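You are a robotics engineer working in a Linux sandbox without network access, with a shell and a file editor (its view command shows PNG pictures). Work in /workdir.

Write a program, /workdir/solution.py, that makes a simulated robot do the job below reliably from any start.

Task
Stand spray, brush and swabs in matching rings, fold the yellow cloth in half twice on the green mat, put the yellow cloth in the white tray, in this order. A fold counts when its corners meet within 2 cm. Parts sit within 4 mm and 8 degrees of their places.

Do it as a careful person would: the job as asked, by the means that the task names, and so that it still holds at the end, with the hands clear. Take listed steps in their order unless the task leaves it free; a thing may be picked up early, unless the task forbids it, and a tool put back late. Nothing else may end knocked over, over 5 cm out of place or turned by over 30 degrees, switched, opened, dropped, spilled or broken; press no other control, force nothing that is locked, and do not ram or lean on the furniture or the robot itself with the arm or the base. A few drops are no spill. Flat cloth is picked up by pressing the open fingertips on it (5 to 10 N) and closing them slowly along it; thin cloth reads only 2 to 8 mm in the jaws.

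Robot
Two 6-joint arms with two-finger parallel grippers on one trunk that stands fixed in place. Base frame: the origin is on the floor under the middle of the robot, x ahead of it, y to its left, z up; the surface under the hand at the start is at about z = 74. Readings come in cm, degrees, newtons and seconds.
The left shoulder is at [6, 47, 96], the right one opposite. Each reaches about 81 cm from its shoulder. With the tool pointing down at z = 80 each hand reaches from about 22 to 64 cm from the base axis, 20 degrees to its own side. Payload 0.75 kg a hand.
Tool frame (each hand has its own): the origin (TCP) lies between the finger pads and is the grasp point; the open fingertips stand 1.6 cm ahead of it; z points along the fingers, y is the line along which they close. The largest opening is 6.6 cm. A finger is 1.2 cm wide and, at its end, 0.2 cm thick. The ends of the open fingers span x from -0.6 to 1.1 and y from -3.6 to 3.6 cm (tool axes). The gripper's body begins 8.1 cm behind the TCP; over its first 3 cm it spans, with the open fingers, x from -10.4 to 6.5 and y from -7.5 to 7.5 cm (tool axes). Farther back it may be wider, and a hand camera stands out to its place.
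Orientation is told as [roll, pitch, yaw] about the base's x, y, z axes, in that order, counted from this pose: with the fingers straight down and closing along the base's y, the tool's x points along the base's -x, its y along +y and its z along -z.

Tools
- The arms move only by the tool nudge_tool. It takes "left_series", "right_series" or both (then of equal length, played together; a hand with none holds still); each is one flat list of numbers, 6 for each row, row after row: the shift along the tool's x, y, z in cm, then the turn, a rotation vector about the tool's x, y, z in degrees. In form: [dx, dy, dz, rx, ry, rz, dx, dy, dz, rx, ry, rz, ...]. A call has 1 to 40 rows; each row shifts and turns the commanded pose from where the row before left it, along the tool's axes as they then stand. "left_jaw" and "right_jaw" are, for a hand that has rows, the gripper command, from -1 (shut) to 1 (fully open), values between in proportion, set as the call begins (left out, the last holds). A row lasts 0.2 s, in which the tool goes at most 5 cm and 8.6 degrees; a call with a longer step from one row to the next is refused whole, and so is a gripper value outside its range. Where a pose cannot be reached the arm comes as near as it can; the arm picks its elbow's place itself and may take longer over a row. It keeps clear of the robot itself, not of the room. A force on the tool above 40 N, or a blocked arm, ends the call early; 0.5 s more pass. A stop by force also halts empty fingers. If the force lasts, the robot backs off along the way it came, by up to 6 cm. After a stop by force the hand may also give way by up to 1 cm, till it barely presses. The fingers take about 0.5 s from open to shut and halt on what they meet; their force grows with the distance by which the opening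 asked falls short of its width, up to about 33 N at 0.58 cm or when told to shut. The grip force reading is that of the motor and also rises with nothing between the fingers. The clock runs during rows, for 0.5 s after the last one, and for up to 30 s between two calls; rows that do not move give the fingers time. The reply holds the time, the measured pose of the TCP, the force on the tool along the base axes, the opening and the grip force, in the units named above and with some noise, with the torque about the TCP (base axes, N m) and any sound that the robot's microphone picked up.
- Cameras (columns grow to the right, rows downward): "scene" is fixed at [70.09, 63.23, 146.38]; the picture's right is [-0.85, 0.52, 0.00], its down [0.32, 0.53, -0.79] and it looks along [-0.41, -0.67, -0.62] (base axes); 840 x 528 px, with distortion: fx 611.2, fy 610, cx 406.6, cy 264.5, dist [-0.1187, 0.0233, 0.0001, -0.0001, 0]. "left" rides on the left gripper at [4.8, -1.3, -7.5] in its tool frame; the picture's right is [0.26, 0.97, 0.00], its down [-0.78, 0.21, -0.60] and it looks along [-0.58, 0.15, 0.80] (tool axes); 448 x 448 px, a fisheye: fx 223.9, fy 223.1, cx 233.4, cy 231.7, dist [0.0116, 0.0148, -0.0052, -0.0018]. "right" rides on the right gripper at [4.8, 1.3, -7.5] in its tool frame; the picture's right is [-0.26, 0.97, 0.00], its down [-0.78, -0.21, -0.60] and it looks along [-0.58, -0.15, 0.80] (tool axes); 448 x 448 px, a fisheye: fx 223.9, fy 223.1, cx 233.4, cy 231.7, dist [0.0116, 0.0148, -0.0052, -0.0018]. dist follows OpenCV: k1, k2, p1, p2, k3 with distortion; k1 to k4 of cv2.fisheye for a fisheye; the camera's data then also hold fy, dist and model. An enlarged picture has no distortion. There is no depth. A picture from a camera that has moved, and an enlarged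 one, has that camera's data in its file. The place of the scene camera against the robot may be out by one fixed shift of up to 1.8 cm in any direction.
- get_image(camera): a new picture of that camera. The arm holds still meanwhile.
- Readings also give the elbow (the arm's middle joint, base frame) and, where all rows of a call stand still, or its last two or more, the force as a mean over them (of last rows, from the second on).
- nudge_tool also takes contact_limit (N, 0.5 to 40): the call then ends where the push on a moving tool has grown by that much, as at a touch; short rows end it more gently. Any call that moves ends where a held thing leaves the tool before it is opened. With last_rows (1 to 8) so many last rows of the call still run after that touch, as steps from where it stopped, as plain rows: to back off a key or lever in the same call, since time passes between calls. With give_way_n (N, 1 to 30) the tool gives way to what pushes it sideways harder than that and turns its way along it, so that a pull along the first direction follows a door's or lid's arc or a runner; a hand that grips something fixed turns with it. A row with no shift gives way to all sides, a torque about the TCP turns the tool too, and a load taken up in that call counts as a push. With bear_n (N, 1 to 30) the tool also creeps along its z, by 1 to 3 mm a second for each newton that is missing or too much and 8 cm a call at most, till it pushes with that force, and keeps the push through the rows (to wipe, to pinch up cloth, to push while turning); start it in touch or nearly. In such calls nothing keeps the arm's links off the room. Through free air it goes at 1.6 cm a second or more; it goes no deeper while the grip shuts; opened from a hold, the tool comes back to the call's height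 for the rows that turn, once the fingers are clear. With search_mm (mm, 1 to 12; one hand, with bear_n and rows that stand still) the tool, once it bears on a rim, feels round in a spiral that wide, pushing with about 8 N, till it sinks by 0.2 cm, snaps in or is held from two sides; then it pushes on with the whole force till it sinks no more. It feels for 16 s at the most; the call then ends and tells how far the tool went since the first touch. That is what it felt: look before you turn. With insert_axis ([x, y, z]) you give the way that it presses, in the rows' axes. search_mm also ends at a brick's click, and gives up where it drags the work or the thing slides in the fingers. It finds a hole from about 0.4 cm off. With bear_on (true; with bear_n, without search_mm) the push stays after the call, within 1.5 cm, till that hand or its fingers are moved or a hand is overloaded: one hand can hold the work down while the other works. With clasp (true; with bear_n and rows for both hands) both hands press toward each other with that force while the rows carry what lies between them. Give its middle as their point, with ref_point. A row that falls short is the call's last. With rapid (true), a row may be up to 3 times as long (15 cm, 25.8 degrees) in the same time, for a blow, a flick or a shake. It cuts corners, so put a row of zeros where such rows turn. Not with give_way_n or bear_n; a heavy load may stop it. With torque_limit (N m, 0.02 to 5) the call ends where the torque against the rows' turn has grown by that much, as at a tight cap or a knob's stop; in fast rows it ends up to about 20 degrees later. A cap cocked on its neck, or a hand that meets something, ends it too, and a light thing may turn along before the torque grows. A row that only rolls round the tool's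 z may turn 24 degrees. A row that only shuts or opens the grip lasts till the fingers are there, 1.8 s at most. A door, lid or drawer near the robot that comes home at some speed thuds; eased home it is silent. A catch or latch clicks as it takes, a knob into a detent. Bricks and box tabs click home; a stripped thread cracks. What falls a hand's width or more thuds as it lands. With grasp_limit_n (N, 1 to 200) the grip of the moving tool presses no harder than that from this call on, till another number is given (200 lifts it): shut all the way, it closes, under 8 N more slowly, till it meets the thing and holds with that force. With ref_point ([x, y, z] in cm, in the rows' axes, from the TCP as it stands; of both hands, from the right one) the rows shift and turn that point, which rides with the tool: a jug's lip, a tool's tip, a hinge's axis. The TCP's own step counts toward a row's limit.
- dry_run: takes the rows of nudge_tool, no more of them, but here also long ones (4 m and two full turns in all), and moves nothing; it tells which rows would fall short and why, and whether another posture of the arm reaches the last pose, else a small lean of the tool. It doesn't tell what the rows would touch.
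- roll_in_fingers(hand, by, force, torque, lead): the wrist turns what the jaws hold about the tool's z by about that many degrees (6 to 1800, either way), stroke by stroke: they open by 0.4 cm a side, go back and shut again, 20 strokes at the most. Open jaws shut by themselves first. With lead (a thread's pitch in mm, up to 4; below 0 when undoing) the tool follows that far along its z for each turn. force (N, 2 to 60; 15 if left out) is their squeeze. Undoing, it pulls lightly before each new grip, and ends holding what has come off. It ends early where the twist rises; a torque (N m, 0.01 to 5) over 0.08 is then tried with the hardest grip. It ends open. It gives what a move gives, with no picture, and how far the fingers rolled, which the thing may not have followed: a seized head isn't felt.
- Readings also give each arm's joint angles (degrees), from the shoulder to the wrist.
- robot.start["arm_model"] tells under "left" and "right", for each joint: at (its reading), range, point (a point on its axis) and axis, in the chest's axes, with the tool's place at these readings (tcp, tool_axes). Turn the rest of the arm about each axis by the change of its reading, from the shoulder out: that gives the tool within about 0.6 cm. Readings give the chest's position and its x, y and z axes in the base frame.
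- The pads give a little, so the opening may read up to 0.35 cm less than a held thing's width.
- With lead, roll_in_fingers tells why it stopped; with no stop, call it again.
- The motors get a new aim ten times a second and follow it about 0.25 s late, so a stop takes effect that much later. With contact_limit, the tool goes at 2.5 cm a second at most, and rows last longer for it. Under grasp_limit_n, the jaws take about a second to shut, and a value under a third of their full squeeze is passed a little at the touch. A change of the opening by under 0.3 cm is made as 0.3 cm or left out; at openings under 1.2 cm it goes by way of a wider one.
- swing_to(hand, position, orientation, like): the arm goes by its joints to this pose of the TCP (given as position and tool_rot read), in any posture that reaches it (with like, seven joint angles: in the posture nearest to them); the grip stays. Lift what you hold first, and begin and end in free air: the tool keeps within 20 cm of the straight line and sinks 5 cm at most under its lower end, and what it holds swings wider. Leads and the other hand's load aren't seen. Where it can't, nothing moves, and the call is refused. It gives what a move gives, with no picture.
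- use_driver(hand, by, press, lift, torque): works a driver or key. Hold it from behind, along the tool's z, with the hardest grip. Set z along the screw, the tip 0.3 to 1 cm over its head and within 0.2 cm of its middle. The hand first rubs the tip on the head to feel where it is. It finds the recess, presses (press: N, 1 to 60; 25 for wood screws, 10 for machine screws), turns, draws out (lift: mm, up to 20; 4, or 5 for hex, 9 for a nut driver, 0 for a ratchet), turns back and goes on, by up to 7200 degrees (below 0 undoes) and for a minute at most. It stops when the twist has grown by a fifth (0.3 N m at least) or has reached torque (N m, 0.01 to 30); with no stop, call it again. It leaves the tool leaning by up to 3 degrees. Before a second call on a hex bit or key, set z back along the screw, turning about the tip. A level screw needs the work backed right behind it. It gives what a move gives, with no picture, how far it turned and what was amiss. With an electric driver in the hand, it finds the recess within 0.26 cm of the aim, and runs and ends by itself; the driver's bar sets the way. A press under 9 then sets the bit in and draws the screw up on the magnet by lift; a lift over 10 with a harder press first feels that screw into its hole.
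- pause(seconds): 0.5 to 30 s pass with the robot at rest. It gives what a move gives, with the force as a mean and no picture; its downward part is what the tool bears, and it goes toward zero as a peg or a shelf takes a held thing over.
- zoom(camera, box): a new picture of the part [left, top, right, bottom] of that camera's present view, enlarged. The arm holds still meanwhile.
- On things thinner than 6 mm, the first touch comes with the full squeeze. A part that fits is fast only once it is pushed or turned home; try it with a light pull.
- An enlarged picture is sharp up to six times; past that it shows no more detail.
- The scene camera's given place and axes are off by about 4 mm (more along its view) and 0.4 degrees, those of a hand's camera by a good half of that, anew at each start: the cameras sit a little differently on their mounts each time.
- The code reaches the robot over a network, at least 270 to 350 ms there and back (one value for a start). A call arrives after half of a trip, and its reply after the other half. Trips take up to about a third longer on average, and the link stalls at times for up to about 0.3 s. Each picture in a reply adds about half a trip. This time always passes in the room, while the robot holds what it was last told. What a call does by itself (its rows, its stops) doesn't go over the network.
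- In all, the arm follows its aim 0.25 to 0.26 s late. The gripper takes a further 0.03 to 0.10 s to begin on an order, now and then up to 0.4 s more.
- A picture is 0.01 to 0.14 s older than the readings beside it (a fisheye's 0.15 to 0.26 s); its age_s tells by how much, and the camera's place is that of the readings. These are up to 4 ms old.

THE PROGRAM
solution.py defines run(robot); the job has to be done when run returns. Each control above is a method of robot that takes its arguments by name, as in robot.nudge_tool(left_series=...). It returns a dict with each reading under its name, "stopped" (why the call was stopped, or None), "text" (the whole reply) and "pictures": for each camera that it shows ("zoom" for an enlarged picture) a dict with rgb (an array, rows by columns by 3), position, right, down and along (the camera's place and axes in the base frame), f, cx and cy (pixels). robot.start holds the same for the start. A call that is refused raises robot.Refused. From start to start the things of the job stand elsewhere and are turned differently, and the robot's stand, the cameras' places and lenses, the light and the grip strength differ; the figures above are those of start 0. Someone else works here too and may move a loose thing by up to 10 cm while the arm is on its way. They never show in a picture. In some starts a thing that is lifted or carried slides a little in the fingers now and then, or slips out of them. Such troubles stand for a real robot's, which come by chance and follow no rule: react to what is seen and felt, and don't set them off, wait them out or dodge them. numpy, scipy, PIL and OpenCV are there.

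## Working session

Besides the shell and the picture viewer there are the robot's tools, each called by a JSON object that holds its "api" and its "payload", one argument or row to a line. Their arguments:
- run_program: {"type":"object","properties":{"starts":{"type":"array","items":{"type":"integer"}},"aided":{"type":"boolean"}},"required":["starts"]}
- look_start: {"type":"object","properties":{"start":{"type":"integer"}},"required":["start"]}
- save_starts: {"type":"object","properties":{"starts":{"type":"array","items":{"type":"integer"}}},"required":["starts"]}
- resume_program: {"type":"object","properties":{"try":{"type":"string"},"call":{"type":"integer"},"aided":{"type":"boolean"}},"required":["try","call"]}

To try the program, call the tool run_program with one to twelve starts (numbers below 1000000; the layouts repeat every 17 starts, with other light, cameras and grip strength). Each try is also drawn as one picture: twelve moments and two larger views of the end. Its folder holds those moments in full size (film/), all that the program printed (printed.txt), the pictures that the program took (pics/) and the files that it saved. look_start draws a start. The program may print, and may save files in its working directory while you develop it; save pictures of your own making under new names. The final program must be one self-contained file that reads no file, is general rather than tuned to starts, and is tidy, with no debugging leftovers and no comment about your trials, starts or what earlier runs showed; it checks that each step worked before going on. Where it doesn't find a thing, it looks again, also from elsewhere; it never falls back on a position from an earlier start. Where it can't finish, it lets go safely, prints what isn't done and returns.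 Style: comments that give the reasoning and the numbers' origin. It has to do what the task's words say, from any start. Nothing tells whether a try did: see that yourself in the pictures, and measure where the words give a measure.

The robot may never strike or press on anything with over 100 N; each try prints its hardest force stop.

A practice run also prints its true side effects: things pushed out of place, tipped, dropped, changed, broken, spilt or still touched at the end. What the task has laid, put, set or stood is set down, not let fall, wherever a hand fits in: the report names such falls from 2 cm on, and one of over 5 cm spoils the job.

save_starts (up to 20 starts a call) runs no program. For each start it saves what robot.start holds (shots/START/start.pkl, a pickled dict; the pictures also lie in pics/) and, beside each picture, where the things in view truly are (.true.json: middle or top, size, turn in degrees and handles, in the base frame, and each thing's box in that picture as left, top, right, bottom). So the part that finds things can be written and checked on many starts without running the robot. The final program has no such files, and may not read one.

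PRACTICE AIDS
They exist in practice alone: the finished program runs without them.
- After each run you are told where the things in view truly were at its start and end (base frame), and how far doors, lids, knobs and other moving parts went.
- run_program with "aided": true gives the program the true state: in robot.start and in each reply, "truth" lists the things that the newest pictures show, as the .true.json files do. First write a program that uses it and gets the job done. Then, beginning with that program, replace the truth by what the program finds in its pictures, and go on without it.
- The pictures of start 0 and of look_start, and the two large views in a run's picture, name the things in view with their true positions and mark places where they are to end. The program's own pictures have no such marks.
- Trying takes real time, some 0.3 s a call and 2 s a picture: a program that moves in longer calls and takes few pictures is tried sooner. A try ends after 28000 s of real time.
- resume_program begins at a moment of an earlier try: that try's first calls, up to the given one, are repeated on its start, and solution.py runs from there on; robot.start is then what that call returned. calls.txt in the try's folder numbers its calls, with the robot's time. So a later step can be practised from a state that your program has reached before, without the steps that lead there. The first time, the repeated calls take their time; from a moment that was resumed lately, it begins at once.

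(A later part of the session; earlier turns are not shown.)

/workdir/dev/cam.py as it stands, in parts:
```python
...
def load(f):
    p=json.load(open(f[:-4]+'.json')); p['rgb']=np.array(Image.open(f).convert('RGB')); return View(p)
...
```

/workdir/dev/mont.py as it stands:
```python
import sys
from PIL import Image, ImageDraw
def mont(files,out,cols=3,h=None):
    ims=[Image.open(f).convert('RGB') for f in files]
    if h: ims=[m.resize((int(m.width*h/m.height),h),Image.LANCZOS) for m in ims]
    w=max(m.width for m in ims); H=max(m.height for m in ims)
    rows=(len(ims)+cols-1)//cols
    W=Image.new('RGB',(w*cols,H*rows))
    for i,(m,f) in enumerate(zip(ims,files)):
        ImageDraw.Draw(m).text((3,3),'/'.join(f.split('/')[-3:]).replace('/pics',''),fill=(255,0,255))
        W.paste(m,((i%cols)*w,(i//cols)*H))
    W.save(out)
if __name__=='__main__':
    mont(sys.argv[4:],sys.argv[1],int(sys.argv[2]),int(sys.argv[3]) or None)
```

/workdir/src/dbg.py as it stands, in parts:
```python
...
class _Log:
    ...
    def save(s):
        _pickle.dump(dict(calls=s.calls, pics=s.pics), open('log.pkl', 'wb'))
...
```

{"api": "run_program", "payload": {
  "starts": [17,18,19,20,21,23,26,27,28,30,31,33],
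  "aided": true
}}

```text
start 17: the program ran to its end; ended at 163 s after 125 calls; force stops 0; side effects: kit brush is still touched; picture: runs/014_start17/film.png
truly, at the start (base frame, cm): screen spray middle [61.4, -45.0, 79.6], turned 40.0 degrees; dust brush middle [69.0, -16.5, 78.2], turned 88.0 degrees; swab tube middle [67.9, -31.0, 78.0], turned -88.0 degrees; yellow cloth middle [46.0, 7.0, 74.3], its own corners [[27.6, 22.0, 74.3], [31.1, -10.2, 74.3], [63.3, -7.4, 74.3], [59.8, 24.8, 74.3]], 100% lying open; green mat top [47.3, 8.0, 74.2], turned 90.0 degrees; white tray top [39.1, -25.0, 74.4], turned 90.0 degrees; battery cell middle [38.8, -43.0, 75.5], turned 90.0 degrees; battery cell middle [42.8, -43.0, 75.5], turned 90.0 degrees; battery cell middle [34.8, -43.0, 75.5], turned -90.0 degrees; battery cell middle [46.8, -43.0, 75.5], turned -90.0 degrees; cell rest middle [44.8, -43.0, 74.5], turned -90.0 degrees; battery cell middle [50.8, -43.0, 75.5], turned -90.0 degrees; battery cell middle [54.8, -43.0, 75.5], turned 90.0 degrees; white tray middle [41.8, -25.0, 75.7], turned -90.0 degrees; lower battery shell middle [44.8, -64.0, 74.6], turned -90.0 degrees; upper battery shell middle [56.3, -64.0, 74.7], turned -90.0 degrees
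truly, at the end (base frame, cm): screen spray middle [52.9, -18.2, 80.0], turned 71.0 degrees; dust brush middle [53.0, -24.9, 84.1], turned 118.0 degrees; swab tube middle [67.9, -31.0, 78.0], turned -88.0 degrees; yellow cloth middle [46.0, 7.0, 74.3], its own corners [[27.6, 22.0, 74.3], [31.1, -10.2, 74.3], [63.3, -7.4, 74.3], [59.8, 24.8, 74.3]], 100% lying open; green mat top [47.3, 8.0, 74.2], turned 90.0 degrees; white tray top [40.1, -24.7, 74.4], turned 91.0 degrees; white tray middle [42.8, -24.7, 75.7], turned -89.0 degrees; battery cell middle [54.8, -43.0, 75.5], turned 90.0 degrees; battery cell middle [50.8, -43.0, 75.5], turned -90.0 degrees; cell rest middle [44.8, -43.0, 74.5], turned -90.0 degrees; battery cell middle [42.8, -43.0, 75.5], turned 90.0 degrees; battery cell middle [38.8, -43.0, 75.5], turned 90.0 degrees; battery cell middle [34.8, -43.0, 75.5], turned -90.0 degrees; port board middle [48.8, 58.8, 75.6], turned -90.0 degrees; phone battery middle [48.7, 65.4, 75.7], turned -90.0 degrees; upper battery shell middle [56.3, -64.0, 74.7], turned -90.0 degrees

start 18: the program ran to its end; ended at 160 s after 111 calls; force stops 0; side effects: none; picture: runs/014_start18/film.png
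truly, at the start (base frame, cm): screen spray middle [67.2, -24.4, 79.6], turned -13.0 degrees; dust brush middle [61.3, -25.4, 78.2], turned -84.0 degrees; swab tube middle [62.6, -31.8, 78.0], turned 173.0 degrees; yellow cloth middle [46.0, 10.0, 74.3], its own corners [[29.6, 26.9, 74.3], [29.3, -5.4, 74.3], [61.6, -6.2, 74.3], [61.8, 26.1, 74.3]], 100% lying open; green mat top [47.3, 8.0, 74.2], turned 90.0 degrees; white tray top [39.1, -25.0, 74.4], turned 90.0 degrees; battery cell middle [42.8, -43.0, 75.5], turned 90.0 degrees; battery cell middle [46.8, -43.0, 75.5], turned -90.0 degrees; battery cell middle [38.8, -43.0, 75.5], turned 90.0 degrees; battery cell middle [50.8, -43.0, 75.5], turned -90.0 degrees; cell rest middle [44.8, -43.0, 74.5], turned -90.0 degrees; battery cell middle [34.8, -43.0, 75.5], turned -90.0 degrees; battery cell middle [54.8, -43.0, 75.5], turned 90.0 degrees; white tray middle [41.8, -25.0, 75.7], turned -90.0 degrees; lower battery shell middle [44.8, -64.0, 74.6], turned -90.0 degrees; upper battery shell middle [56.3, -64.0, 74.7], turned -90.0 degrees
truly, at the end (base frame, cm): screen spray middle [52.0, -18.6, 80.0], turned 0.0 degrees; dust brush middle [52.1, -25.1, 78.6], turned -58.0 degrees; swab tube middle [52.2, -31.4, 78.4], turned -179.0 degrees; yellow cloth middle [46.0, 10.0, 74.3], its own corners [[29.6, 26.9, 74.3], [29.3, -5.4, 74.3], [61.6, -6.2, 74.3], [61.8, 26.1, 74.3]], 100% lying open; green mat top [47.3, 8.0, 74.2], turned 90.0 degrees; white tray top [39.2, -25.1, 74.4], turned 90.0 degrees; white tray middle [41.9, -25.1, 75.7], turned -90.0 degrees; battery cell middle [50.8, -43.0, 75.5], turned -90.0 degrees; battery cell middle [54.8, -43.0, 75.5], turned 90.0 degrees; battery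 cell middle [46.8, -43.0, 75.5], turned -90.0 degrees; battery cell middle [42.8, -43.0, 75.5], turned 90.0 degrees; cell rest middle [44.8, -43.0, 74.5], turned -90.0 degrees; battery cell middle [38.8, -43.0, 75.5], turned 90.0 degrees; battery cell middle [34.8, -43.0, 75.5], turned -90.0 degrees; port board middle [48.8, 58.8, 75.6], turned -90.0 degrees; phone battery middle [48.7, 65.4, 75.7], turned -90.0 degrees

start 19: the program ran to its end; ended at 77 s after 50 calls; force stops 0; side effects: none; picture: runs/014_start19/film.png
truly, at the start (base frame, cm): screen spray middle [71.4, -23.9, 79.6], turned 0.0 degrees; dust brush middle [58.7, -35.9, 78.2], turned -178.0 degrees; swab tube middle [58.8, -26.3, 78.0], turned -145.0 degrees; yellow cloth middle [50.5, -1.5, 74.3], its own corners [[31.9, 13.1, 74.3], [35.9, -18.9, 74.3], [68.0, -15.5, 74.3], [64.0, 16.5, 74.3]], 100% lying open; green mat top [47.3, -2.0, 74.2], turned 90.0 degrees; white tray top [39.1, -35.0, 74.4], turned 90.0 degrees; white tray middle [41.8, -35.0, 75.7], turned -90.0 degrees; battery cell middle [38.8, -53.0, 75.5], turned 90.0 degrees; battery cell middle [42.8, -53.0, 75.5], turned 90.0 degrees; battery cell middle [34.8, -53.0, 75.5], turned -90.0 degrees; battery cell middle [46.8, -53.0, 75.5], turned -90.0 degrees; cell rest middle [44.8, -53.0, 74.5], turned -90.0 degrees; battery cell middle [50.8, -53.0, 75.5], turned -90.0 degrees; battery cell middle [54.8, -53.0, 75.5], turned 90.0 degrees; lower battery shell middle [44.8, -74.0, 74.6], turned -90.0 degrees
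truly, at the end (base frame, cm): screen spray middle [51.8, -28.8, 80.0], turned -23.0 degrees; dust brush middle [58.7, -35.9, 78.2], turned -178.0 degrees; swab tube middle [58.8, -26.3, 78.0], turned -145.0 degrees; yellow cloth middle [50.5, -1.5, 74.3], its own corners [[31.9, 13.1, 74.3], [35.9, -18.9, 74.3], [68.0, -15.5, 74.3], [64.0, 16.5, 74.3]], 100% lying open; green mat top [47.3, -2.0, 74.2], turned 90.0 degrees; white tray top [39.0, -35.1, 74.4], turned 90.0 degrees; white tray middle [41.7, -35.1, 75.7], turned -90.0 degrees; battery cell middle [50.8, -53.0, 75.5], turned -90.0 degrees; battery cell middle [54.8, -53.0, 75.5], turned 90.0 degrees; battery cell middle [46.8, -53.0, 75.5], turned -90.0 degrees; battery cell middle [42.8, -53.0, 75.5], turned 90.0 degrees; cell rest middle [44.8, -53.0, 74.5], turned -90.0 degrees; battery cell middle [38.8, -53.0, 75.5], turned 90.0 degrees; battery cell middle [34.8, -53.0, 75.5], turned -90.0 degrees; port board middle [48.8, 48.8, 75.6], turned -90.0 degrees; phone battery middle [48.7, 55.4, 75.7], turned -90.0 degrees

start 20: the program ran to its end; ended at 156 s after 98 calls; force stops 0; side effects: none; picture: runs/014_start20/film.png
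truly, at the start (base frame, cm): screen spray middle [63.0, -22.0, 79.6], turned 85.0 degrees; dust brush middle [58.3, -20.8, 78.2], turned 3.0 degrees; swab tube middle [67.3, -28.1, 78.0], turned 127.0 degrees; yellow cloth middle [45.0, 7.6, 74.3], its own corners [[26.7, 22.7, 74.3], [30.0, -9.4, 74.3], [62.2, -6.9, 74.3], [58.9, 25.3, 74.3]], 100% lying open; green mat top [47.3, 8.0, 74.2], turned 90.0 degrees; white tray top [39.1, -25.0, 74.4], turned 90.0 degrees; white tray middle [41.8, -25.0, 75.7], turned -90.0 degrees; battery cell middle [34.8, -43.0, 75.5], turned -90.0 degrees; battery cell middle [38.8, -43.0, 75.5], turned 90.0 degrees; battery cell middle [42.8, -43.0, 75.5], turned 90.0 degrees; battery cell middle [46.8, -43.0, 75.5], turned -90.0 degrees; cell rest middle [44.8, -43.0, 74.5], turned -90.0 degrees; battery cell middle [50.8, -43.0, 75.5], turned -90.0 degrees; battery cell middle [54.8, -43.0, 75.5], turned 90.0 degrees
truly, at the end (base frame, cm): screen spray middle [52.0, -18.5, 80.0], turned 129.0 degrees; dust brush middle [52.0, -25.1, 78.6], turned -71.0 degrees; swab tube middle [67.3, -28.1, 78.0], turned 127.0 degrees; yellow cloth middle [45.0, 7.6, 74.3], its own corners [[26.7, 22.7, 74.3], [30.0, -9.4, 74.3], [62.2, -6.9, 74.3], [58.9, 25.3, 74.3]], 100% lying open; green mat top [47.3, 8.0, 74.2], turned 90.0 degrees; white tray middle [41.8, -25.0, 75.7], turned -90.0 degrees; battery cell middle [50.8, -43.0, 75.5], turned -90.0 degrees; battery cell middle [54.8, -43.0, 75.5], turned 90.0 degrees; battery cell middle [46.8, -43.0, 75.5], turned -90.0 degrees; battery cell middle [42.8, -43.0, 75.5], turned 90.0 degrees; cell rest middle [44.8, -43.0, 74.5], turned -90.0 degrees; battery cell middle [38.8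, -43.0, 75.5], turned 90.0 degrees; battery cell middle [34.8, -43.0, 75.5], turned -90.0 degrees; port board middle [48.8, 58.8, 75.6], turned -90.0 degrees; loudspeaker middle [54.7, 58.8, 75.7], turned -90.0 degrees; phone battery middle [48.7, 65.4, 75.7], turned -90.0 degrees

start 21: the program ran to its end; ended at 70 s after 49 calls; force stops 0; side effects: none; picture: runs/014_start21/film.png
truly, at the start (base frame, cm): screen spray middle [63.7, -40.5, 79.6], turned -136.0 degrees; dust brush middle [59.7, -25.6, 78.2], turned -145.0 degrees; swab tube middle [68.8, -22.5, 78.0], turned -136.0 degrees; yellow cloth middle [47.5, 6.2, 74.3], its own corners [[29.7, 21.9, 74.3], [32.0, -10.4, 74.3], [64.2, -8.8, 74.3], [62.0, 23.4, 74.3]], 100% lying open; green mat top [47.3, 3.0, 74.2], turned 90.0 degrees; white tray top [39.1, -30.0, 74.4], turned 90.0 degrees; white tray middle [41.8, -30.0, 75.7], turned -90.0 degrees; battery cell middle [38.8, -48.0, 75.5], turned 90.0 degrees; battery cell middle [42.8, -48.0, 75.5], turned 90.0 degrees; battery cell middle [34.8, -48.0, 75.5], turned -90.0 degrees; battery cell middle [46.8, -48.0, 75.5], turned -90.0 degrees; cell rest middle [44.8, -48.0, 74.5], turned -90.0 degrees; battery cell middle [50.8, -48.0, 75.5], turned -90.0 degrees; battery cell middle [54.8, -48.0, 75.5], turned 90.0 degrees; lower battery shell middle [44.8, -69.0, 74.6], turned -90.0 degrees
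truly, at the end (base frame, cm): screen spray middle [52.0, -23.6, 80.0], turned -112.0 degrees; dust brush middle [59.7, -25.6, 78.2], turned -145.0 degrees; swab tube middle [68.8, -22.5, 78.0], turned -136.0 degrees; yellow cloth middle [47.5, 6.2, 74.3], its own corners [[29.7, 21.9, 74.3], [32.0, -10.4, 74.3], [64.2, -8.8, 74.3], [62.0, 23.4, 74.3]], 100% lying open; green mat top [47.3, 3.0, 74.2], turned 90.0 degrees; white tray top [39.1, -30.0, 74.4], turned 90.0 degrees; white tray middle [41.8, -30.0, 75.7], turned -90.0 degrees; battery cell middle [50.8, -48.0, 75.5], turned -90.0 degrees; battery cell middle [54.8, -48.0, 75.5], turned 90.0 degrees; battery cell middle [46.8, -48.0, 75.5], turned -90.0 degrees; battery cell middle [42.8, -48.0, 75.5], turned 90.0 degrees; cell rest middle [44.8, -48.0, 74.5], turned -90.0 degrees; battery cell middle [38.8, -48.0, 75.5], turned 90.0 degrees; battery cell middle [34.8, -48.0, 75.5], turned -90.0 degrees; port board middle [48.8, 53.8, 75.6], turned -90.0 degrees; phone battery middle [48.7, 60.4, 75.7], turned -90.0 degrees

start 23: the program ran to its end; ended at 157 s after 116 calls; force stops 0; side effects: none; picture: runs/014_start23/film.png
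truly, at the start (base frame, cm): screen spray middle [61.7, -24.2, 79.6], turned 8.0 degrees; dust brush middle [62.6, -29.8, 78.2], turned 40.0 degrees; swab tube middle [70.8, -25.1, 78.0], turned -26.0 degrees; yellow cloth middle [49.1, 4.6, 74.3], its own corners [[30.7, 19.5, 74.3], [34.2, -12.6, 74.3], [66.4, -9.7, 74.3], [62.9, 22.4, 74.3]], 100% lying open; green mat top [47.3, 8.0, 74.2], turned 90.0 degrees; white tray top [39.1, -25.0, 74.4], turned 90.0 degrees; battery cell middle [38.8, -43.0, 75.5], turned 90.0 degrees; battery cell middle [34.8, -43.0, 75.5], turned -90.0 degrees; battery cell middle [42.8, -43.0, 75.5], turned 90.0 degrees; white tray middle [41.8, -25.0, 75.7], turned -90.0 degrees; battery cell middle [46.8, -43.0, 75.5], turned -90.0 degrees; cell rest middle [44.8, -43.0, 74.5], turned -90.0 degrees; battery cell middle [50.8, -43.0, 75.5], turned -90.0 degrees; battery cell middle [54.8, -43.0, 75.5], turned 90.0 degrees; lower battery shell middle [44.8, -64.0, 74.6], turned -90.0 degrees
truly, at the end (base frame, cm): screen spray middle [52.0, -18.6, 80.0], turned 59.0 degrees; dust brush middle [52.1, -25.2, 78.6], turned 68.0 degrees; swab tube middle [52.1, -31.4, 78.4], turned 6.0 degrees; yellow cloth middle [49.1, 4.6, 74.3], its own corners [[30.7, 19.5, 74.3], [34.2, -12.6, 74.3], [66.4, -9.7, 74.3], [62.9, 22.4, 74.3]], 100% lying open; green mat top [47.3, 8.0, 74.2], turned 90.0 degrees; white tray top [39.1, -25.0, 74.4], turned 90.0 degrees; battery cell middle [50.8, -43.0, 75.5], turned -90.0 degrees; battery cell middle [46.8, -43.0, 75.5], turned -90.0 degrees; battery cell middle [54.8, -43.0, 75.5], turned 90.0 degrees; battery cell middle [42.8, -43.0, 75.5], turned 90.0 degrees; cell rest middle [44.8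, -43.0, 74.5], turned -90.0 degrees; white tray middle [41.8, -25.0, 75.7], turned -90.0 degrees; battery cell middle [38.8, -43.0, 75.5], turned 90.0 degrees; battery cell middle [34.8, -43.0, 75.5], turned -90.0 degrees; upper battery shell middle [56.3, -64.0, 74.7], turned -90.0 degrees; lower battery shell middle [44.8, -64.0, 74.6], turned -90.0 degrees

start 26: the program ran to its end; ended at 126 s after 89 calls; force stops 0; side effects: none; picture: runs/014_start26/film.png
truly, at the start (base frame, cm): screen spray middle [60.0, -22.8, 79.6], turned 149.0 degrees; dust brush middle [60.8, -35.2, 78.2], turned -93.0 degrees; swab tube middle [68.4, -33.7, 78.0], turned -13.0 degrees; yellow cloth middle [45.0, 10.9, 74.3], its own corners [[26.7, 25.9, 74.3], [30.1, -6.2, 74.3], [62.2, -3.5, 74.3], [58.8, 28.7, 74.3]], 100% lying open; green mat top [47.3, 8.0, 74.2], turned 90.0 degrees; white tray top [39.1, -25.0, 74.4], turned 90.0 degrees; minus contact middle [35.6, -83.1, 75.5], turned -90.0 degrees; bridge contact middle [42.2, -83.1, 75.5], turned -90.0 degrees; contact rest middle [44.8, -85.5, 74.5], turned -90.0 degrees; lower battery shell middle [44.8, -64.0, 74.6], turned -90.0 degrees; white tray middle [41.8, -25.0, 75.7], turned -90.0 degrees; upper battery shell middle [56.3, -64.0, 74.7], turned -90.0 degrees
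truly, at the end (base frame, cm): screen spray middle [52.0, -18.6, 80.0], turned 157.0 degrees; dust brush middle [51.9, -25.1, 78.6], turned -62.0 degrees; swab tube middle [51.9, -31.3, 78.4], turned 9.0 degrees; yellow cloth middle [45.0, 10.9, 74.3], its own corners [[26.7, 25.9, 74.3], [30.1, -6.2, 74.3], [62.2, -3.5, 74.3], [58.8, 28.7, 74.3]], 100% lying open; green mat top [47.3, 8.0, 74.2], turned 90.0 degrees; white tray top [39.1, -25.0, 74.4], turned 90.0 degrees; battery cell middle [50.8, -43.0, 75.5], turned -90.0 degrees; battery cell middle [46.8, -43.0, 75.5], turned -90.0 degrees; battery cell middle [54.8, -43.0, 75.5], turned 90.0 degrees; white tray middle [41.8, -25.0, 75.7], turned -90.0 degrees; battery cell middle [42.8, -43.0, 75.5], turned 90.0 degrees; cell rest middle [44.8, -43.0, 74.5], turned -90.0 degrees; battery cell middle [38.8, -43.0, 75.5], turned 90.0 degrees; battery cell middle [34.8, -43.0, 75.5], turned -90.0 degrees; upper battery shell middle [56.3, -64.0, 74.7], turned -90.0 degrees; lower battery shell middle [44.8, -64.0, 74.6], turned -90.0 degrees

start 27: the program ran to its end; ended at 126 s after 81 calls; force stops 0; side effects: none; picture: runs/014_start27/film.png
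truly, at the start (base frame, cm): screen spray middle [68.1, -14.7, 79.6], turned 152.0 degrees; dust brush middle [72.3, -28.3, 78.2], turned -13.0 degrees; swab tube middle [62.2, -30.9, 78.0], turned -96.0 degrees; yellow cloth middle [45.4, 7.4, 74.3], its own corners [[27.6, 23.0, 74.3], [29.9, -9.2, 74.3], [62.2, -7.6, 74.3], [59.8, 24.7, 74.3]], 100% lying open; green mat top [47.3, 8.0, 74.2], turned 90.0 degrees; white tray top [39.1, -25.0, 74.4], turned 90.0 degrees; minus contact middle [35.6, -83.1, 75.5], turned -90.0 degrees; bridge contact middle [42.2, -83.1, 75.5], turned -90.0 degrees; contact rest middle [44.8, -85.5, 74.5], turned -90.0 degrees; lower battery shell middle [44.8, -64.0, 74.6], turned -90.0 degrees; upper battery shell middle [56.3, -64.0, 74.7], turned -90.0 degrees; battery cell middle [34.8, -43.0, 75.5], turned -90.0 degrees; battery cell middle [38.8, -43.0, 75.5], turned 90.0 degrees
truly, at the end (base frame, cm): screen spray middle [52.0, -18.4, 80.0], turned 138.0 degrees; dust brush middle [52.2, -25.0, 78.6], turned 56.0 degrees; swab tube middle [52.2, -31.3, 78.4], turned -88.0 degrees; yellow cloth middle [45.4, 7.4, 74.3], its own corners [[27.6, 23.0, 74.3], [29.9, -9.2, 74.3], [62.2, -7.6, 74.3], [59.8, 24.7, 74.3]], 100% lying open; green mat top [47.3, 8.0, 74.2], turned 90.0 degrees; white tray top [39.3, -24.9, 74.4], turned 90.0 degrees; battery cell middle [46.8, -43.0, 75.5], turned -90.0 degrees; battery cell middle [50.8, -43.0, 75.5], turned -90.0 degrees; white tray middle [42.0, -24.9, 75.7], turned -90.0 degrees; battery cell middle [42.8, -43.0, 75.5], turned 90.0 degrees; battery cell middle [54.8, -43.0, 75.5], turned 90.0 degrees; cell rest middle [44.8, -43.0, 74.5], turned -90.0 degrees; battery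 cell middle [38.8, -43.0, 75.5], turned 90.0 degrees; battery cell middle [34.8, -43.0, 75.5], turned -90.0 degrees; lower battery shell middle [44.8, -64.0, 74.6], turned -90.0 degrees; upper battery shell middle [56.3, -64.0, 74.7], turned -90.0 degrees

start 28: the program ran to its end; ended at 90 s after 59 calls; force stops 0; side effects: none; picture: runs/014_start28/film.png
truly, at the start (base frame, cm): screen spray middle [59.4, -21.9, 79.6], turned -11.0 degrees; dust brush middle [61.1, -36.8, 78.2], turned 155.0 degrees; swab tube middle [58.9, -27.8, 78.0], turned -26.0 degrees; yellow cloth middle [45.3, 7.2, 74.3], its own corners [[26.5, 21.6, 74.3], [31.0, -10.4, 74.3], [63.0, -6.6, 74.3], [58.5, 25.4, 74.3]], 100% lying open; green mat top [47.3, 8.0, 74.2], turned 90.0 degrees; white tray top [39.1, -25.0, 74.4], turned 90.0 degrees; minus contact middle [35.6, -83.1, 75.5], turned -90.0 degrees; bridge contact middle [42.2, -83.1, 75.5], turned -90.0 degrees; contact rest middle [44.8, -85.5, 74.5], turned -90.0 degrees; lower battery shell middle [44.8, -64.0, 74.6], turned -90.0 degrees; white tray middle [41.8, -25.0, 75.7], turned -90.0 degrees; upper battery shell middle [56.3, -64.0, 74.7], turned -90.0 degrees; battery cell middle [34.8, -43.0, 75.5], turned -90.0 degrees; battery cell middle [38.8, -43.0, 75.5], turned 90.0 degrees
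truly, at the end (base frame, cm): screen spray middle [52.0, -18.5, 80.0], turned -52.0 degrees; dust brush middle [61.1, -36.8, 78.2], turned 155.0 degrees; swab tube middle [58.9, -27.8, 78.0], turned -26.0 degrees; yellow cloth middle [45.3, 7.2, 74.3], its own corners [[26.5, 21.6, 74.3], [31.0, -10.4, 74.3], [63.0, -6.6, 74.3], [58.5, 25.4, 74.3]], 100% lying open; green mat top [47.3, 8.0, 74.2], turned 90.0 degrees; white tray top [39.1, -25.0, 74.4], turned 90.0 degrees; white tray middle [41.8, -25.0, 75.7], turned -90.0 degrees; battery cell middle [50.8, -43.0, 75.5], turned -90.0 degrees; battery cell middle [54.8, -43.0, 75.5], turned 90.0 degrees; battery cell middle [46.8, -43.0, 75.5], turned -90.0 degrees; battery cell middle [42.8, -43.0, 75.5], turned 90.0 degrees; cell rest middle [44.8, -43.0, 74.5], turned -90.0 degrees; battery cell middle [38.8, -43.0, 75.5], turned 90.0 degrees; battery cell middle [34.8, -43.0, 75.5], turned -90.0 degrees; port board middle [48.8, 58.8, 75.6], turned -90.0 degrees; loudspeaker middle [54.7, 58.8, 75.7], turned -90.0 degrees

start 30: the program ran to its end; ended at 135 s after 93 calls; force stops 0; side effects: none; picture: runs/014_start30/film.png
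truly, at the start (base frame, cm): screen spray middle [66.5, -18.5, 79.6], turned 165.0 degrees; dust brush middle [65.7, -30.4, 78.2], turned -76.0 degrees; swab tube middle [60.9, -41.2, 78.0], turned 7.0 degrees; yellow cloth middle [45.7, 5.7, 74.3], its own corners [[27.6, 21.0, 74.3], [30.5, -11.2, 74.3], [62.7, -9.0, 74.3], [59.8, 23.2, 74.3]], 100% lying open; green mat top [47.3, 8.0, 74.2], turned 90.0 degrees; white tray top [39.1, -25.0, 74.4], turned 90.0 degrees; white tray middle [41.8, -25.0, 75.7], turned -90.0 degrees; battery cell middle [34.8, -43.0, 75.5], turned -90.0 degrees; battery cell middle [38.8, -43.0, 75.5], turned 90.0 degrees; battery cell middle [42.8, -43.0, 75.5], turned 90.0 degrees; battery cell middle [46.8, -43.0, 75.5], turned -90.0 degrees; cell rest middle [44.8, -43.0, 74.5], turned -90.0 degrees; battery cell middle [50.8, -43.0, 75.5], turned -90.0 degrees; battery cell middle [54.8, -43.0, 75.5], turned 90.0 degrees
truly, at the end (base frame, cm): screen spray middle [52.0, -18.5, 80.0], turned 170.0 degrees; dust brush middle [52.1, -25.1, 78.6], turned -73.0 degrees; swab tube middle [52.0, -31.3, 78.4], turned 36.0 degrees; yellow cloth middle [45.7, 5.7, 74.3], its own corners [[27.6, 21.0, 74.3], [30.5, -11.2, 74.3], [62.7, -9.0, 74.3], [59.8, 23.2, 74.3]], 100% lying open; green mat top [47.3, 8.0, 74.2], turned 90.0 degrees; white tray top [39.2, -24.9, 74.4], turned 90.0 degrees; battery cell middle [46.8, -43.0, 75.5], turned -90.0 degrees; battery cell middle [50.8, -43.0, 75.5], turned -90.0 degrees; white tray middle [41.9, -24.9, 75.7], turned -90.0 degrees; battery cell middle [42.8, -43.0, 75.5], turned 90.0 degrees; battery cell middle [54.8, -43.0, 75.5], turned 90.0 degrees; cell rest middle [44.8,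 -43.0, 74.5], turned -90.0 degrees; battery cell middle [38.8, -43.0, 75.5], turned 90.0 degrees; battery cell middle [34.8, -43.0, 75.5], turned -90.0 degrees; lower battery shell middle [44.8, -64.0, 74.6], turned -90.0 degrees; upper battery shell middle [56.3, -64.0, 74.7], turned -90.0 degrees

start 31: the program ran to its end; ended at 95 s after 61 calls; force stops 0; side effects: none; picture: runs/014_start31/film.png
truly, at the start (base frame, cm): screen spray middle [63.2, -22.1, 79.6], turned 116.0 degrees; dust brush middle [67.5, -30.3, 78.2], turned -115.0 degrees; swab tube middle [58.9, -28.6, 78.0], turned 77.0 degrees; yellow cloth middle [46.5, 6.3, 74.3], its own corners [[28.2, 21.4, 74.3], [31.5, -10.8, 74.3], [63.7, -8.1, 74.3], [60.4, 24.0, 74.3]], 100% lying open; green mat top [47.3, 8.0, 74.2], turned 90.0 degrees; white tray top [39.1, -25.0, 74.4], turned 90.0 degrees; minus contact middle [35.6, -83.1, 75.5], turned -90.0 degrees; bridge contact middle [42.2, -83.1, 75.5], turned -90.0 degrees; contact rest middle [44.8, -85.5, 74.5], turned -90.0 degrees; lower battery shell middle [44.8, -64.0, 74.6], turned -90.0 degrees; upper battery shell middle [56.3, -64.0, 74.7], turned -90.0 degrees; battery cell middle [34.8, -43.0, 75.5], turned -90.0 degrees
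truly, at the end (base frame, cm): screen spray middle [52.0, -18.4, 80.0], turned 117.0 degrees; dust brush middle [67.5, -30.3, 78.2], turned -115.0 degrees; swab tube middle [58.9, -28.6, 78.0], turned 77.0 degrees; yellow cloth middle [46.5, 6.3, 74.3], its own corners [[28.2, 21.4, 74.3], [31.5, -10.8, 74.3], [63.7, -8.1, 74.3], [60.4, 24.0, 74.3]], 100% lying open; green mat top [47.3, 8.0, 74.2], turned 90.0 degrees; white tray top [39.2, -24.9, 74.4], turned 90.0 degrees; white tray middle [41.9, -24.9, 75.7], turned -90.0 degrees; battery cell middle [50.8, -43.0, 75.5], turned -90.0 degrees; battery cell middle [54.8, -43.0, 75.5], turned 90.0 degrees; battery cell middle [46.8, -43.0, 75.5], turned -90.0 degrees; battery cell middle [42.8, -43.0, 75.5], turned 90.0 degrees; cell rest middle [44.8, -43.0, 74.5], turned -90.0 degrees; battery cell middle [38.8, -43.0, 75.5], turned 90.0 degrees; battery cell middle [34.8, -43.0, 75.5], turned -90.0 degrees; port board middle [48.8, 58.8, 75.6], turned -90.0 degrees; loudspeaker middle [54.7, 58.8, 75.7], turned -90.0 degrees

start 33: the program ran to its end; ended at 111 s after 75 calls; force stops 0; side effects: none; picture: runs/014_start33/film.png
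truly, at the start (base frame, cm): screen spray middle [60.2, -24.7, 79.6], turned 162.0 degrees; dust brush middle [66.1, -20.2, 78.2], turned 82.0 degrees; swab tube middle [71.7, -24.4, 78.0], turned -24.0 degrees; yellow cloth middle [45.5, 6.0, 74.3], its own corners [[27.3, 21.2, 74.3], [30.4, -11.0, 74.3], [62.6, -8.6, 74.3], [59.5, 23.6, 74.3]], 100% lying open; green mat top [47.3, 8.0, 74.2], turned 90.0 degrees; white tray top [39.1, -25.0, 74.4], turned 90.0 degrees; white tray middle [41.8, -25.0, 75.7], turned -90.0 degrees; battery cell middle [34.8, -43.0, 75.5], turned -90.0 degrees; battery cell middle [38.8, -43.0, 75.5], turned 90.0 degrees; battery cell middle [42.8, -43.0, 75.5], turned 90.0 degrees; battery cell middle [46.8, -43.0, 75.5], turned -90.0 degrees; cell rest middle [44.8, -43.0, 74.5], turned -90.0 degrees; battery cell middle [50.8, -43.0, 75.5], turned -90.0 degrees; battery cell middle [54.8, -43.0, 75.5], turned 90.0 degrees
truly, at the end (base frame, cm): screen spray middle [51.8, -18.1, 80.0], turned 171.0 degrees; dust brush middle [51.8, -24.8, 78.6], turned 90.0 degrees; swab tube middle [71.7, -24.4, 78.0], turned -24.0 degrees; yellow cloth middle [45.5, 6.0, 74.3], its own corners [[27.3, 21.2, 74.3], [30.4, -11.0, 74.3], [62.6, -8.6, 74.3], [59.5, 23.6, 74.3]], 100% lying open; green mat top [47.3, 8.0, 74.2], turned 90.0 degrees; white tray top [38.9, -24.6, 74.4], turned 90.0 degrees; white tray middle [41.6, -24.6, 75.7], turned -90.0 degrees; battery cell middle [50.8, -43.0, 75.5], turned -90.0 degrees; battery cell middle [54.8, -43.0, 75.5], turned 90.0 degrees; battery cell middle [46.8, -43.0, 75.5], turned -90.0 degrees; battery cell middle [42.8, -43.0, 75.5], turned 90.0 degrees; cell rest middle [44.8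, -43.0, 74.5], turned -90.0 degrees; battery cell middle [38.8, -43.0, 75.5], turned 90.0 degrees; battery cell middle [34.8, -43.0, 75.5], turned -90.0 degrees; port board middle [48.8, 58.8, 75.6], turned -90.0 degrees; loudspeaker middle [54.7, 58.8, 75.7], turned -90.0 degrees
```

```bash
cd /workdir; for r in runs/014_*; do echo "$r: $(grep -c ENTER $r/out.txt) enters; $(grep -h RESULT $r/out.txt | awk '{print $4}' | tr '\n' ' ') $(tail -2 $r/out.txt | head -1 | cut -c1-100)"; done; sed -n '/RESULT spray/,$p' runs/014_start21/out.txt | grep -v '^ ' | cut -c1-150 | head -30;  sed -n '/RESULT spray/,$p' runs/014_start17/out.txt | grep -v '^ ' | cut -c1-170 | head -40
```

```text
runs/014_start17: 9 enters; spray  <run_path>.Trouble: the brush would not go into its ring
runs/014_start18: 4 enters; spray brush swabs  <run_path>.Trouble: the swabs or the tray was not found
runs/014_start19: 1 enters; spray  <run_path>.Trouble: the spray or the tray was not found
runs/014_start20: 2 enters; spray brush  <run_path>.Trouble: the brush or the tray was not found
runs/014_start21: 1 enters; spray  <run_path>.Trouble: the spray or the tray was not found
runs/014_start23: 3 enters; spray brush swabs  #112 t=150 HOME [ 0.16  0.06 -0.06] [-1.2, -0.7, 5.0]
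runs/014_start26: 3 enters; spray brush swabs  #85 t=120 HOME [ 0.08  0.01 -0.17] [1.5, 0.1, 3.3]
runs/014_start27: 3 enters; spray brush swabs  #77 t=119 HOME [ 0.08 -0.02 -0.11] [-1.1, 0.3, 4.9]
runs/014_start28: 1 enters; spray  <run_path>.Trouble: the spray or the tray was not found
runs/014_start30: 4 enters; spray brush swabs  #89 t=128 HOME [-0.05  0.07 -0.05] [-4.8, -1.0, 4.4]
runs/014_start31: 2 enters; spray  <run_path>.Trouble: the spray or the tray was not found
runs/014_start33: 2 enters; spray brush  <run_path>.Trouble: the brush or the tray was not found
#31 t=43 RESULT spray [ 0.02 -0.08  0.  ] 0.21 ([52.0, -23.6, 80.0], 0) ([41.8, -30.0, 75.7], 0)
#33 t=46 locate right [-0.01  0.03  0.01] [0.09 0.08 0.06] 79
#34 t=46 tray False [ 52.28 -29.98  74.28] 0.4 0.74 ([41.8, -30.0, 75.7], 0)
#34 t=46 found brush [ 60.18 -25.26  73.72] 0.86 1.0 ([59.7, -25.6, 78.2], 0)
#34 t=46 found swabs [ 69.33 -22.03  73.76] 0.81 0.94 ([68.8, -22.5, 78.0], 0)
#36 t=50 locate right [-0.12  0.   -0.1 ] [0.06 0.66 0.63] 114
#37 t=50 tray False [ 52.31 -30.03  74.31] 0.7 0.73 ([41.8, -30.0, 75.7], 0)
#37 t=50 found brush [ 60.15 -25.4   73.69] 0.83 1.0 ([59.7, -25.6, 78.2], 0)
#37 t=50 found swabs [ 69.35 -22.16  73.68] 0.9 1.0 ([68.8, -22.5, 78.0], 0)
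#39 t=56 locate right [ 0.14 -0.08  0.03] [ 0.   -1.22 -0.89] 47
#40 t=56 tray False [ 52.24 -30.11  74.5 ] 0.2 0.35 ([41.8, -30.0, 75.7], 0)
#40 t=56 tray marks 25 25 58 0.2637095230927033
#42 t=60 locate right [ 0.01 -0.01  0.01] [-0.15  0.17 -0.67] 149
#43 t=60 tray False [ 52.36 -30.02  74.34] 1.2 0.64 ([41.8, -30.0, 75.7], 0)
#43 t=60 found brush [ 60.36 -25.34  73.78] 0.86 1.0 ([59.7, -25.6, 78.2], 0)
#43 t=60 found swabs [ 69.41 -22.14  73.89] 0.76 0.8 ([68.8, -22.5, 78.0], 0)
#45 t=65 locate right [ 0.   -0.07 -0.07] [-0.78 -0.52  0.47] 39
#46 t=65 tray False [ 52.05 -29.81  74.45] -0.4 0.36 ([41.8, -30.0, 75.7], 0)
#46 t=65 tray marks 25 25 65 0.6014674133623151
#46 t=65 tray True [ 51.65 -29.82  74.65] 0.1 0.43 ([41.8, -30.0, 75.7], 0)
#48 t=69 locate right [ 0.05 -0.05  0.02] [ 0.17 -0.81  0.01] 76
#49 t=69 tray False [ 52.23 -29.98  74.28] 0.3 0.74 ([41.8, -30.0, 75.7], 0)
#49 t=69 found brush [ 60.15 -25.25  73.69] 0.85 1.0 ([59.7, -25.6, 78.2], 0)
#49 t=69 found swabs [ 69.28 -22.03  73.78] 0.79 0.86 ([68.8, -22.5, 78.0], 0)
#49 t=69 TROUBLE Traceback (most recent call last):
<run_path>.Trouble: the spray or the tray was not found

#31 t=45 RESULT spray [-0.08  0.01  0.  ] 0.62 ([51.9, -18.6, 80.0], 0) ([41.8, -25.0, 75.7], 0)
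#33 t=48 locate right [-0.  0.  0.] [ 0.02 -0.04  0.05] 55
#34 t=48 tray False [ 52.31 -25.26  74.5 ] 0.5 0.8 ([41.8, -25.0, 75.7], 0)
#34 t=48 found brush [ 69.81 -16.16  73.83] 0.71 1.0 ([69.0, -16.5, 78.2], 0)
#34 t=48 found swabs [ 68.91 -30.94  73.72] 0.85 1.0 ([67.9, -31.0, 78.0], 0)
#34 t=48 plan brush [ 2.8 25.8 37.   1.1]
#36 t=53 see brush [ 69.85 -16.38  73.56] 1.0 ([69.0, -16.5, 78.2], 0)
#38 t=56 see brush [ 69.62 -16.56  73.76] 1.0 ([69.0, -16.5, 78.2], 0)
#40 t=58 see brush [ 69.49 -16.64  73.96] 1.0 ([69.0, -16.5, 78.2], 0)
#40 t=58   miss r [-0.2  -0.1   0.18] [ 0.1 -0.2  0.2]
#42 t=61 gripped r [ 69.17 -16.82  78.37] [  0.5 -36.7  25.9] gap 2.06 lag [0.58 0.22 2.62] F [10.3, 4.3, -0.4]
#42 t=61 carry 6.5 55
#45 t=65 held brush 1 0.94 change [ 0.09  0.02 -0.25] [-2.19 -1.1   1.71] ([51.5, -25.2, 84.7], 1)
#46 t=65   ring [ 52.44 -25.48  74.52] 0.97
#47 t=65   ring [ 52.39 -25.51  74.65] 0.99
#49 t=69   ring [ 52.42 -25.53  74.52] 0.96
#50 t=69   ring [ 52.37 -25.54  74.61] 0.99
#51 t=73 ENTER brush [0. 0.] [-0.08 -0.06  2.28] [1.3, 1.3, 1.4]
#53 t=77 HOME [0.4  0.13 0.7 ] [-8.0, -3.4, 11.4]
#56 t=79 held brush 1 0.94 change [-0.12 -0.05 -0.03] [ 0.56  0.26 -0.46] ([51.8, -25.4, 84.1], 3)
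#57 t=79   ring [ 52.71 -25.44  74.52] 0.94
#58 t=79   ring [ 52.65 -25.48  74.63] 1.0
#60 t=83   ring [ 52.7  -25.45  74.51] 0.94
#61 t=83   ring [ 52.66 -25.46  74.59] 0.99
#62 t=87 ENTER brush [0. 0.] [-0.02  0.06  2.31] [2.1, 0.4, 1.4]
#64 t=90 HOME [0.44 0.21 0.78] [-13.3, -7.4, 16.6]
#67 t=93 held brush 1 0.91 change [ 0.01 -0.02 -0.03] [ 0.29  0.11 -0.23] ([52.2, -25.4, 83.9], 2)
#68 t=93   ring [ 52.94 -25.38  74.54] 0.97
#69 t=93   ring [ 52.87 -25.39  74.64] 1.0
#71 t=97   ring [ 52.91 -25.38  74.5 ] 0.96
#72 t=97   ring [ 52.86 -25.4   74.6 ] 1.0
#73 t=101 ENTER brush [0.17 0.  ] [ 0.09 -0.06  2.25] [-0.6, 1.4, 2.7]
#75 t=104 HOME [0.28 0.16 0.79] [-12.5, -6.5, 15.1]
#78 t=107 held brush 1 0.91 change [ 0.01  0.06 -0.01] [-0.99 -0.2   0.8 ] ([52.3, -25.2, 84.1], 2)
#79 t=107   ring [ 53.06 -25.26  74.52] 0.95
#80 t=107   ring [ 53.04 -25.3   74.65] 0.99
#82 t=110   ring [ 53.03 -25.32  74.49] 0.94
#83 t=110   ring [ 52.98 -25.33  74.56] 0.99
#84 t=114 ENTER brush [-0.17  0.  ] [-0.07  0.35  2.97] [-3.5, -1.8, 10.6]
#87 t=117 held brush 1 0.85 change [ 0.05 -0.03 -0.  ] [-0.44 -0.15  0.37] ([52.5, -25.1, 84.0], 2)
```

```bash
cd /workdir; ls runs/014_start18/pics | grep png | tail -22 | tr '\n' ' '; grep -h RESULT runs/014_*/out.txt | awk '{print $4}' > /tmp/x1; grep -h RESULT runs/014_*/out.txt | sed 's/.*\] \([01]\.[0-9]*\) (\[.*/\1/' | paste /tmp/x1 - | sort | tr '\n' ' '; grep -h ENTER runs/014_*/out.txt | cut -c1-90 | awk '{$1="";$2="";$3=""; print}' | sort | head -40; python3 - <<'E'
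import pickle,numpy as np
np.set_printoptions(precision=2,suppress=True)
L=pickle.load(open('/workdir/runs/014_start17/log.pkl','rb'))
for c in L['calls']:
    if 36<c['n']<44: r=c['right']; print(c['n'],r['aim'][0],r['read'][0],r['joints'],r['slack'],r['F'])
E
```

```text
088_right.png 091_right.png 093_right.png 098_right.png 099_zoom.png 100_right.png 101_zoom.png 104_right.png 105_zoom.png 113_right.png 116_right.png 117_scene.png 119_right.png 120_scene.png 122_right.png 123_scene.png 125_right.png 126_scene.png 128_right.png 129_scene.png 131_right.png 132_scene.png brush	0.54 brush	0.54 brush	0.58 brush	0.79 brush	0.88 brush	0.92 brush	0.92 spray	0.17 spray	0.17 spray	0.21 spray	0.29 spray	0.62 spray	0.67 spray	0.75 spray	0.83 spray	0.83 spray	0.83 spray	0.83 spray	0.88 swabs	0.54 swabs	0.58 swabs	0.62 swabs	0.79 swabs	0.92    brush [-0. -0.17] [ 0.08 -0.03 2.34] [-1.5, -0.8, 1.4]
   brush [-0.12 -0.12] [ 0.23 -0.14 2.94] [-6.2, -0.8, 9.6]
   brush [-0.17 0. ] [-0.07 0.35 2.97] [-3.5, -1.8, 10.6]
   brush [0. 0.17] [0.02 0.1 2.31] [1.4, -0.2, 1.7]
   brush [0. 0.] [ 0.07 -0.01 2.28] [1.8, -0.3, 2.3]
   brush [0. 0.] [-0. 0.05 2.3 ] [0.5, 0.2, 2.1]
   brush [0. 0.] [-0.01 0.04 2.18] [1.2, 0.6, 2.2]
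   brush [0. 0.] [-0.02 0.06 2.28] [0.1, -0.4, 1.6]
   brush [0. 0.] [-0.02 0.06 2.31] [2.1, 0.4, 1.4]
   brush [0. 0.] [-0.08 -0.06 2.28] [1.3, 1.3, 1.4]
   brush [0. 0.] [0.09 0.08 2.41] [1.6, 0.1, 1.9]
   brush [0. 0.] [0.14 0.06 2.41] [0.3, 0.1, 1.5]
   brush [0. 0.] [0.2 0.08 2.59] [1.1, -0.2, 2.5]
   brush [0. 0.] [0.53 0. 2.88] [-2.3, 0.2, 9.6]
   brush [0.12 0.12] [0.26 0.18 2.76] [-4.7, -3.7, 8.4]
   brush [0.17 0. ] [ 0.09 -0.06 2.25] [-0.6, 1.4, 2.7]
   spray [0. 0.] [ 0.07 -0.06 2.23] [0.4, 0.5, 1.3]
   spray [0. 0.] [ 0.1 -0.01 2.33] [1.1, 0.8, 1.7]
   spray [0. 0.] [ 0.14 -0.07 2.22] [0.3, 0.9, 2.2]
   spray [0. 0.] [-0. -0.03 2.29] [0.4, 0.0, 1.6]
   spray [0. 0.] [-0. 0.11 2.31] [0.3, -0.2, 1.4]
   spray [0. 0.] [-0.06 0.09 2.32] [1.6, 0.6, 1.4]
   spray [0. 0.] [-0.07 -0.02 2.31] [-0.6, -0.9, 0.9]
   spray [0. 0.] [-0.08 0.05 2.37] [2.0, -0.3, 1.3]
   spray [0. 0.] [0. 0.08 2.34] [0.6, 0.3, 1.5]
   spray [0. 0.] [0.01 0.01 2.48] [2.1, 1.1, 1.1]
   spray [0. 0.] [0.01 0.03 2.38] [2.6, 0.1, 1.1]
   spray [0. 0.] [0.02 0.04 2.5 ] [1.8, -0.1, 1.7]
   spray [0. 0.] [0.1 0.01 2.27] [1.5, 0.5, 1.5]
   spray [0. 0.] [0.28 0.12 2.88] [-3.2, -0.5, 9.5]
   swabs [-0. -0.17] [ 0.1 -0.02 2.35] [1.3, 1.7, 1.7]
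   swabs [0. 0.] [ 0.01 -0.09 2.27] [1.7, 1.0, 1.9]
   swabs [0. 0.] [ 0.04 -0.03 2.42] [1.3, 0.7, 1.2]
   swabs [0. 0.] [ 0.11 -0.08 2.38] [1.0, 0.3, 2.2]
   swabs [0. 0.] [-0.07 -0.01 2.34] [2.5, 0.4, 2.0]
37 [ 67.92 -17.3   81.26] [ 67.86 -17.22  80.86] [25.9, 57.1, 0.0, 53.5, -0.9, 31.9, 2.3] [-0.14  1.05 -0.42  0.12  0.23 -0.12] [-9.1, -4.9, 1.6]
39 [ 69.33 -16.69  79.14] [ 69.14 -16.63  78.57] [25.8, 63.8, 0.0, 44.4, -0.9, 34.8, 2.3] [-0.14  1.05 -0.42  0.12  0.23 -0.12] [-11.0, -5.1, 1.3]
41 [ 69.53 -16.61  81.39] [ 68.91 -16.66  78.08] [25.7, 63.8, 0.0, 45.3, -0.1, 34.2, 1.1] [-0.14 -1.05  0.42  0.12 -0.23 -0.12] [12.6, 5.5, -3.8]
42 [ 69.53 -16.53  80.71] [ 68.95 -16.75  78.09] [25.6, 63.7, 0.0, 45.5, 0.5, 33.9, 0.7] [-0.14 -1.05  0.42  0.12 -0.23 -0.12] [10.3, 4.3, -0.4]
43 [ 51.89 -25.48  85.91] [ 51.61 -25.42  84.55] [17.0, 25.1, 0.0, 107.3, 54.7, 26.7, -82.2] [-0.14 -1.05  0.42  0.12  0.23 -0.12] [5.6, 2.1, -2.7]
```

```bash
cd /workdir; python3 dev/mont.py /tmp/m.png 3 448 runs/014_start18/pics/113_right.png runs/014_start18/pics/116_right.png runs/014_start18/pics/122_right.png; python3 - <<'E'
from PIL import Image
a=Image.open('/tmp/m.png'); b=Image.open('/workdir/runs/014_start18/pics/117_scene.png')
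W=Image.new('RGB',(a.width,a.height+b.height)); W.paste(a,(0,0)); W.paste(b,(0,a.height)); W.save('/tmp/m.png')
E
```

```text
(no output)
```

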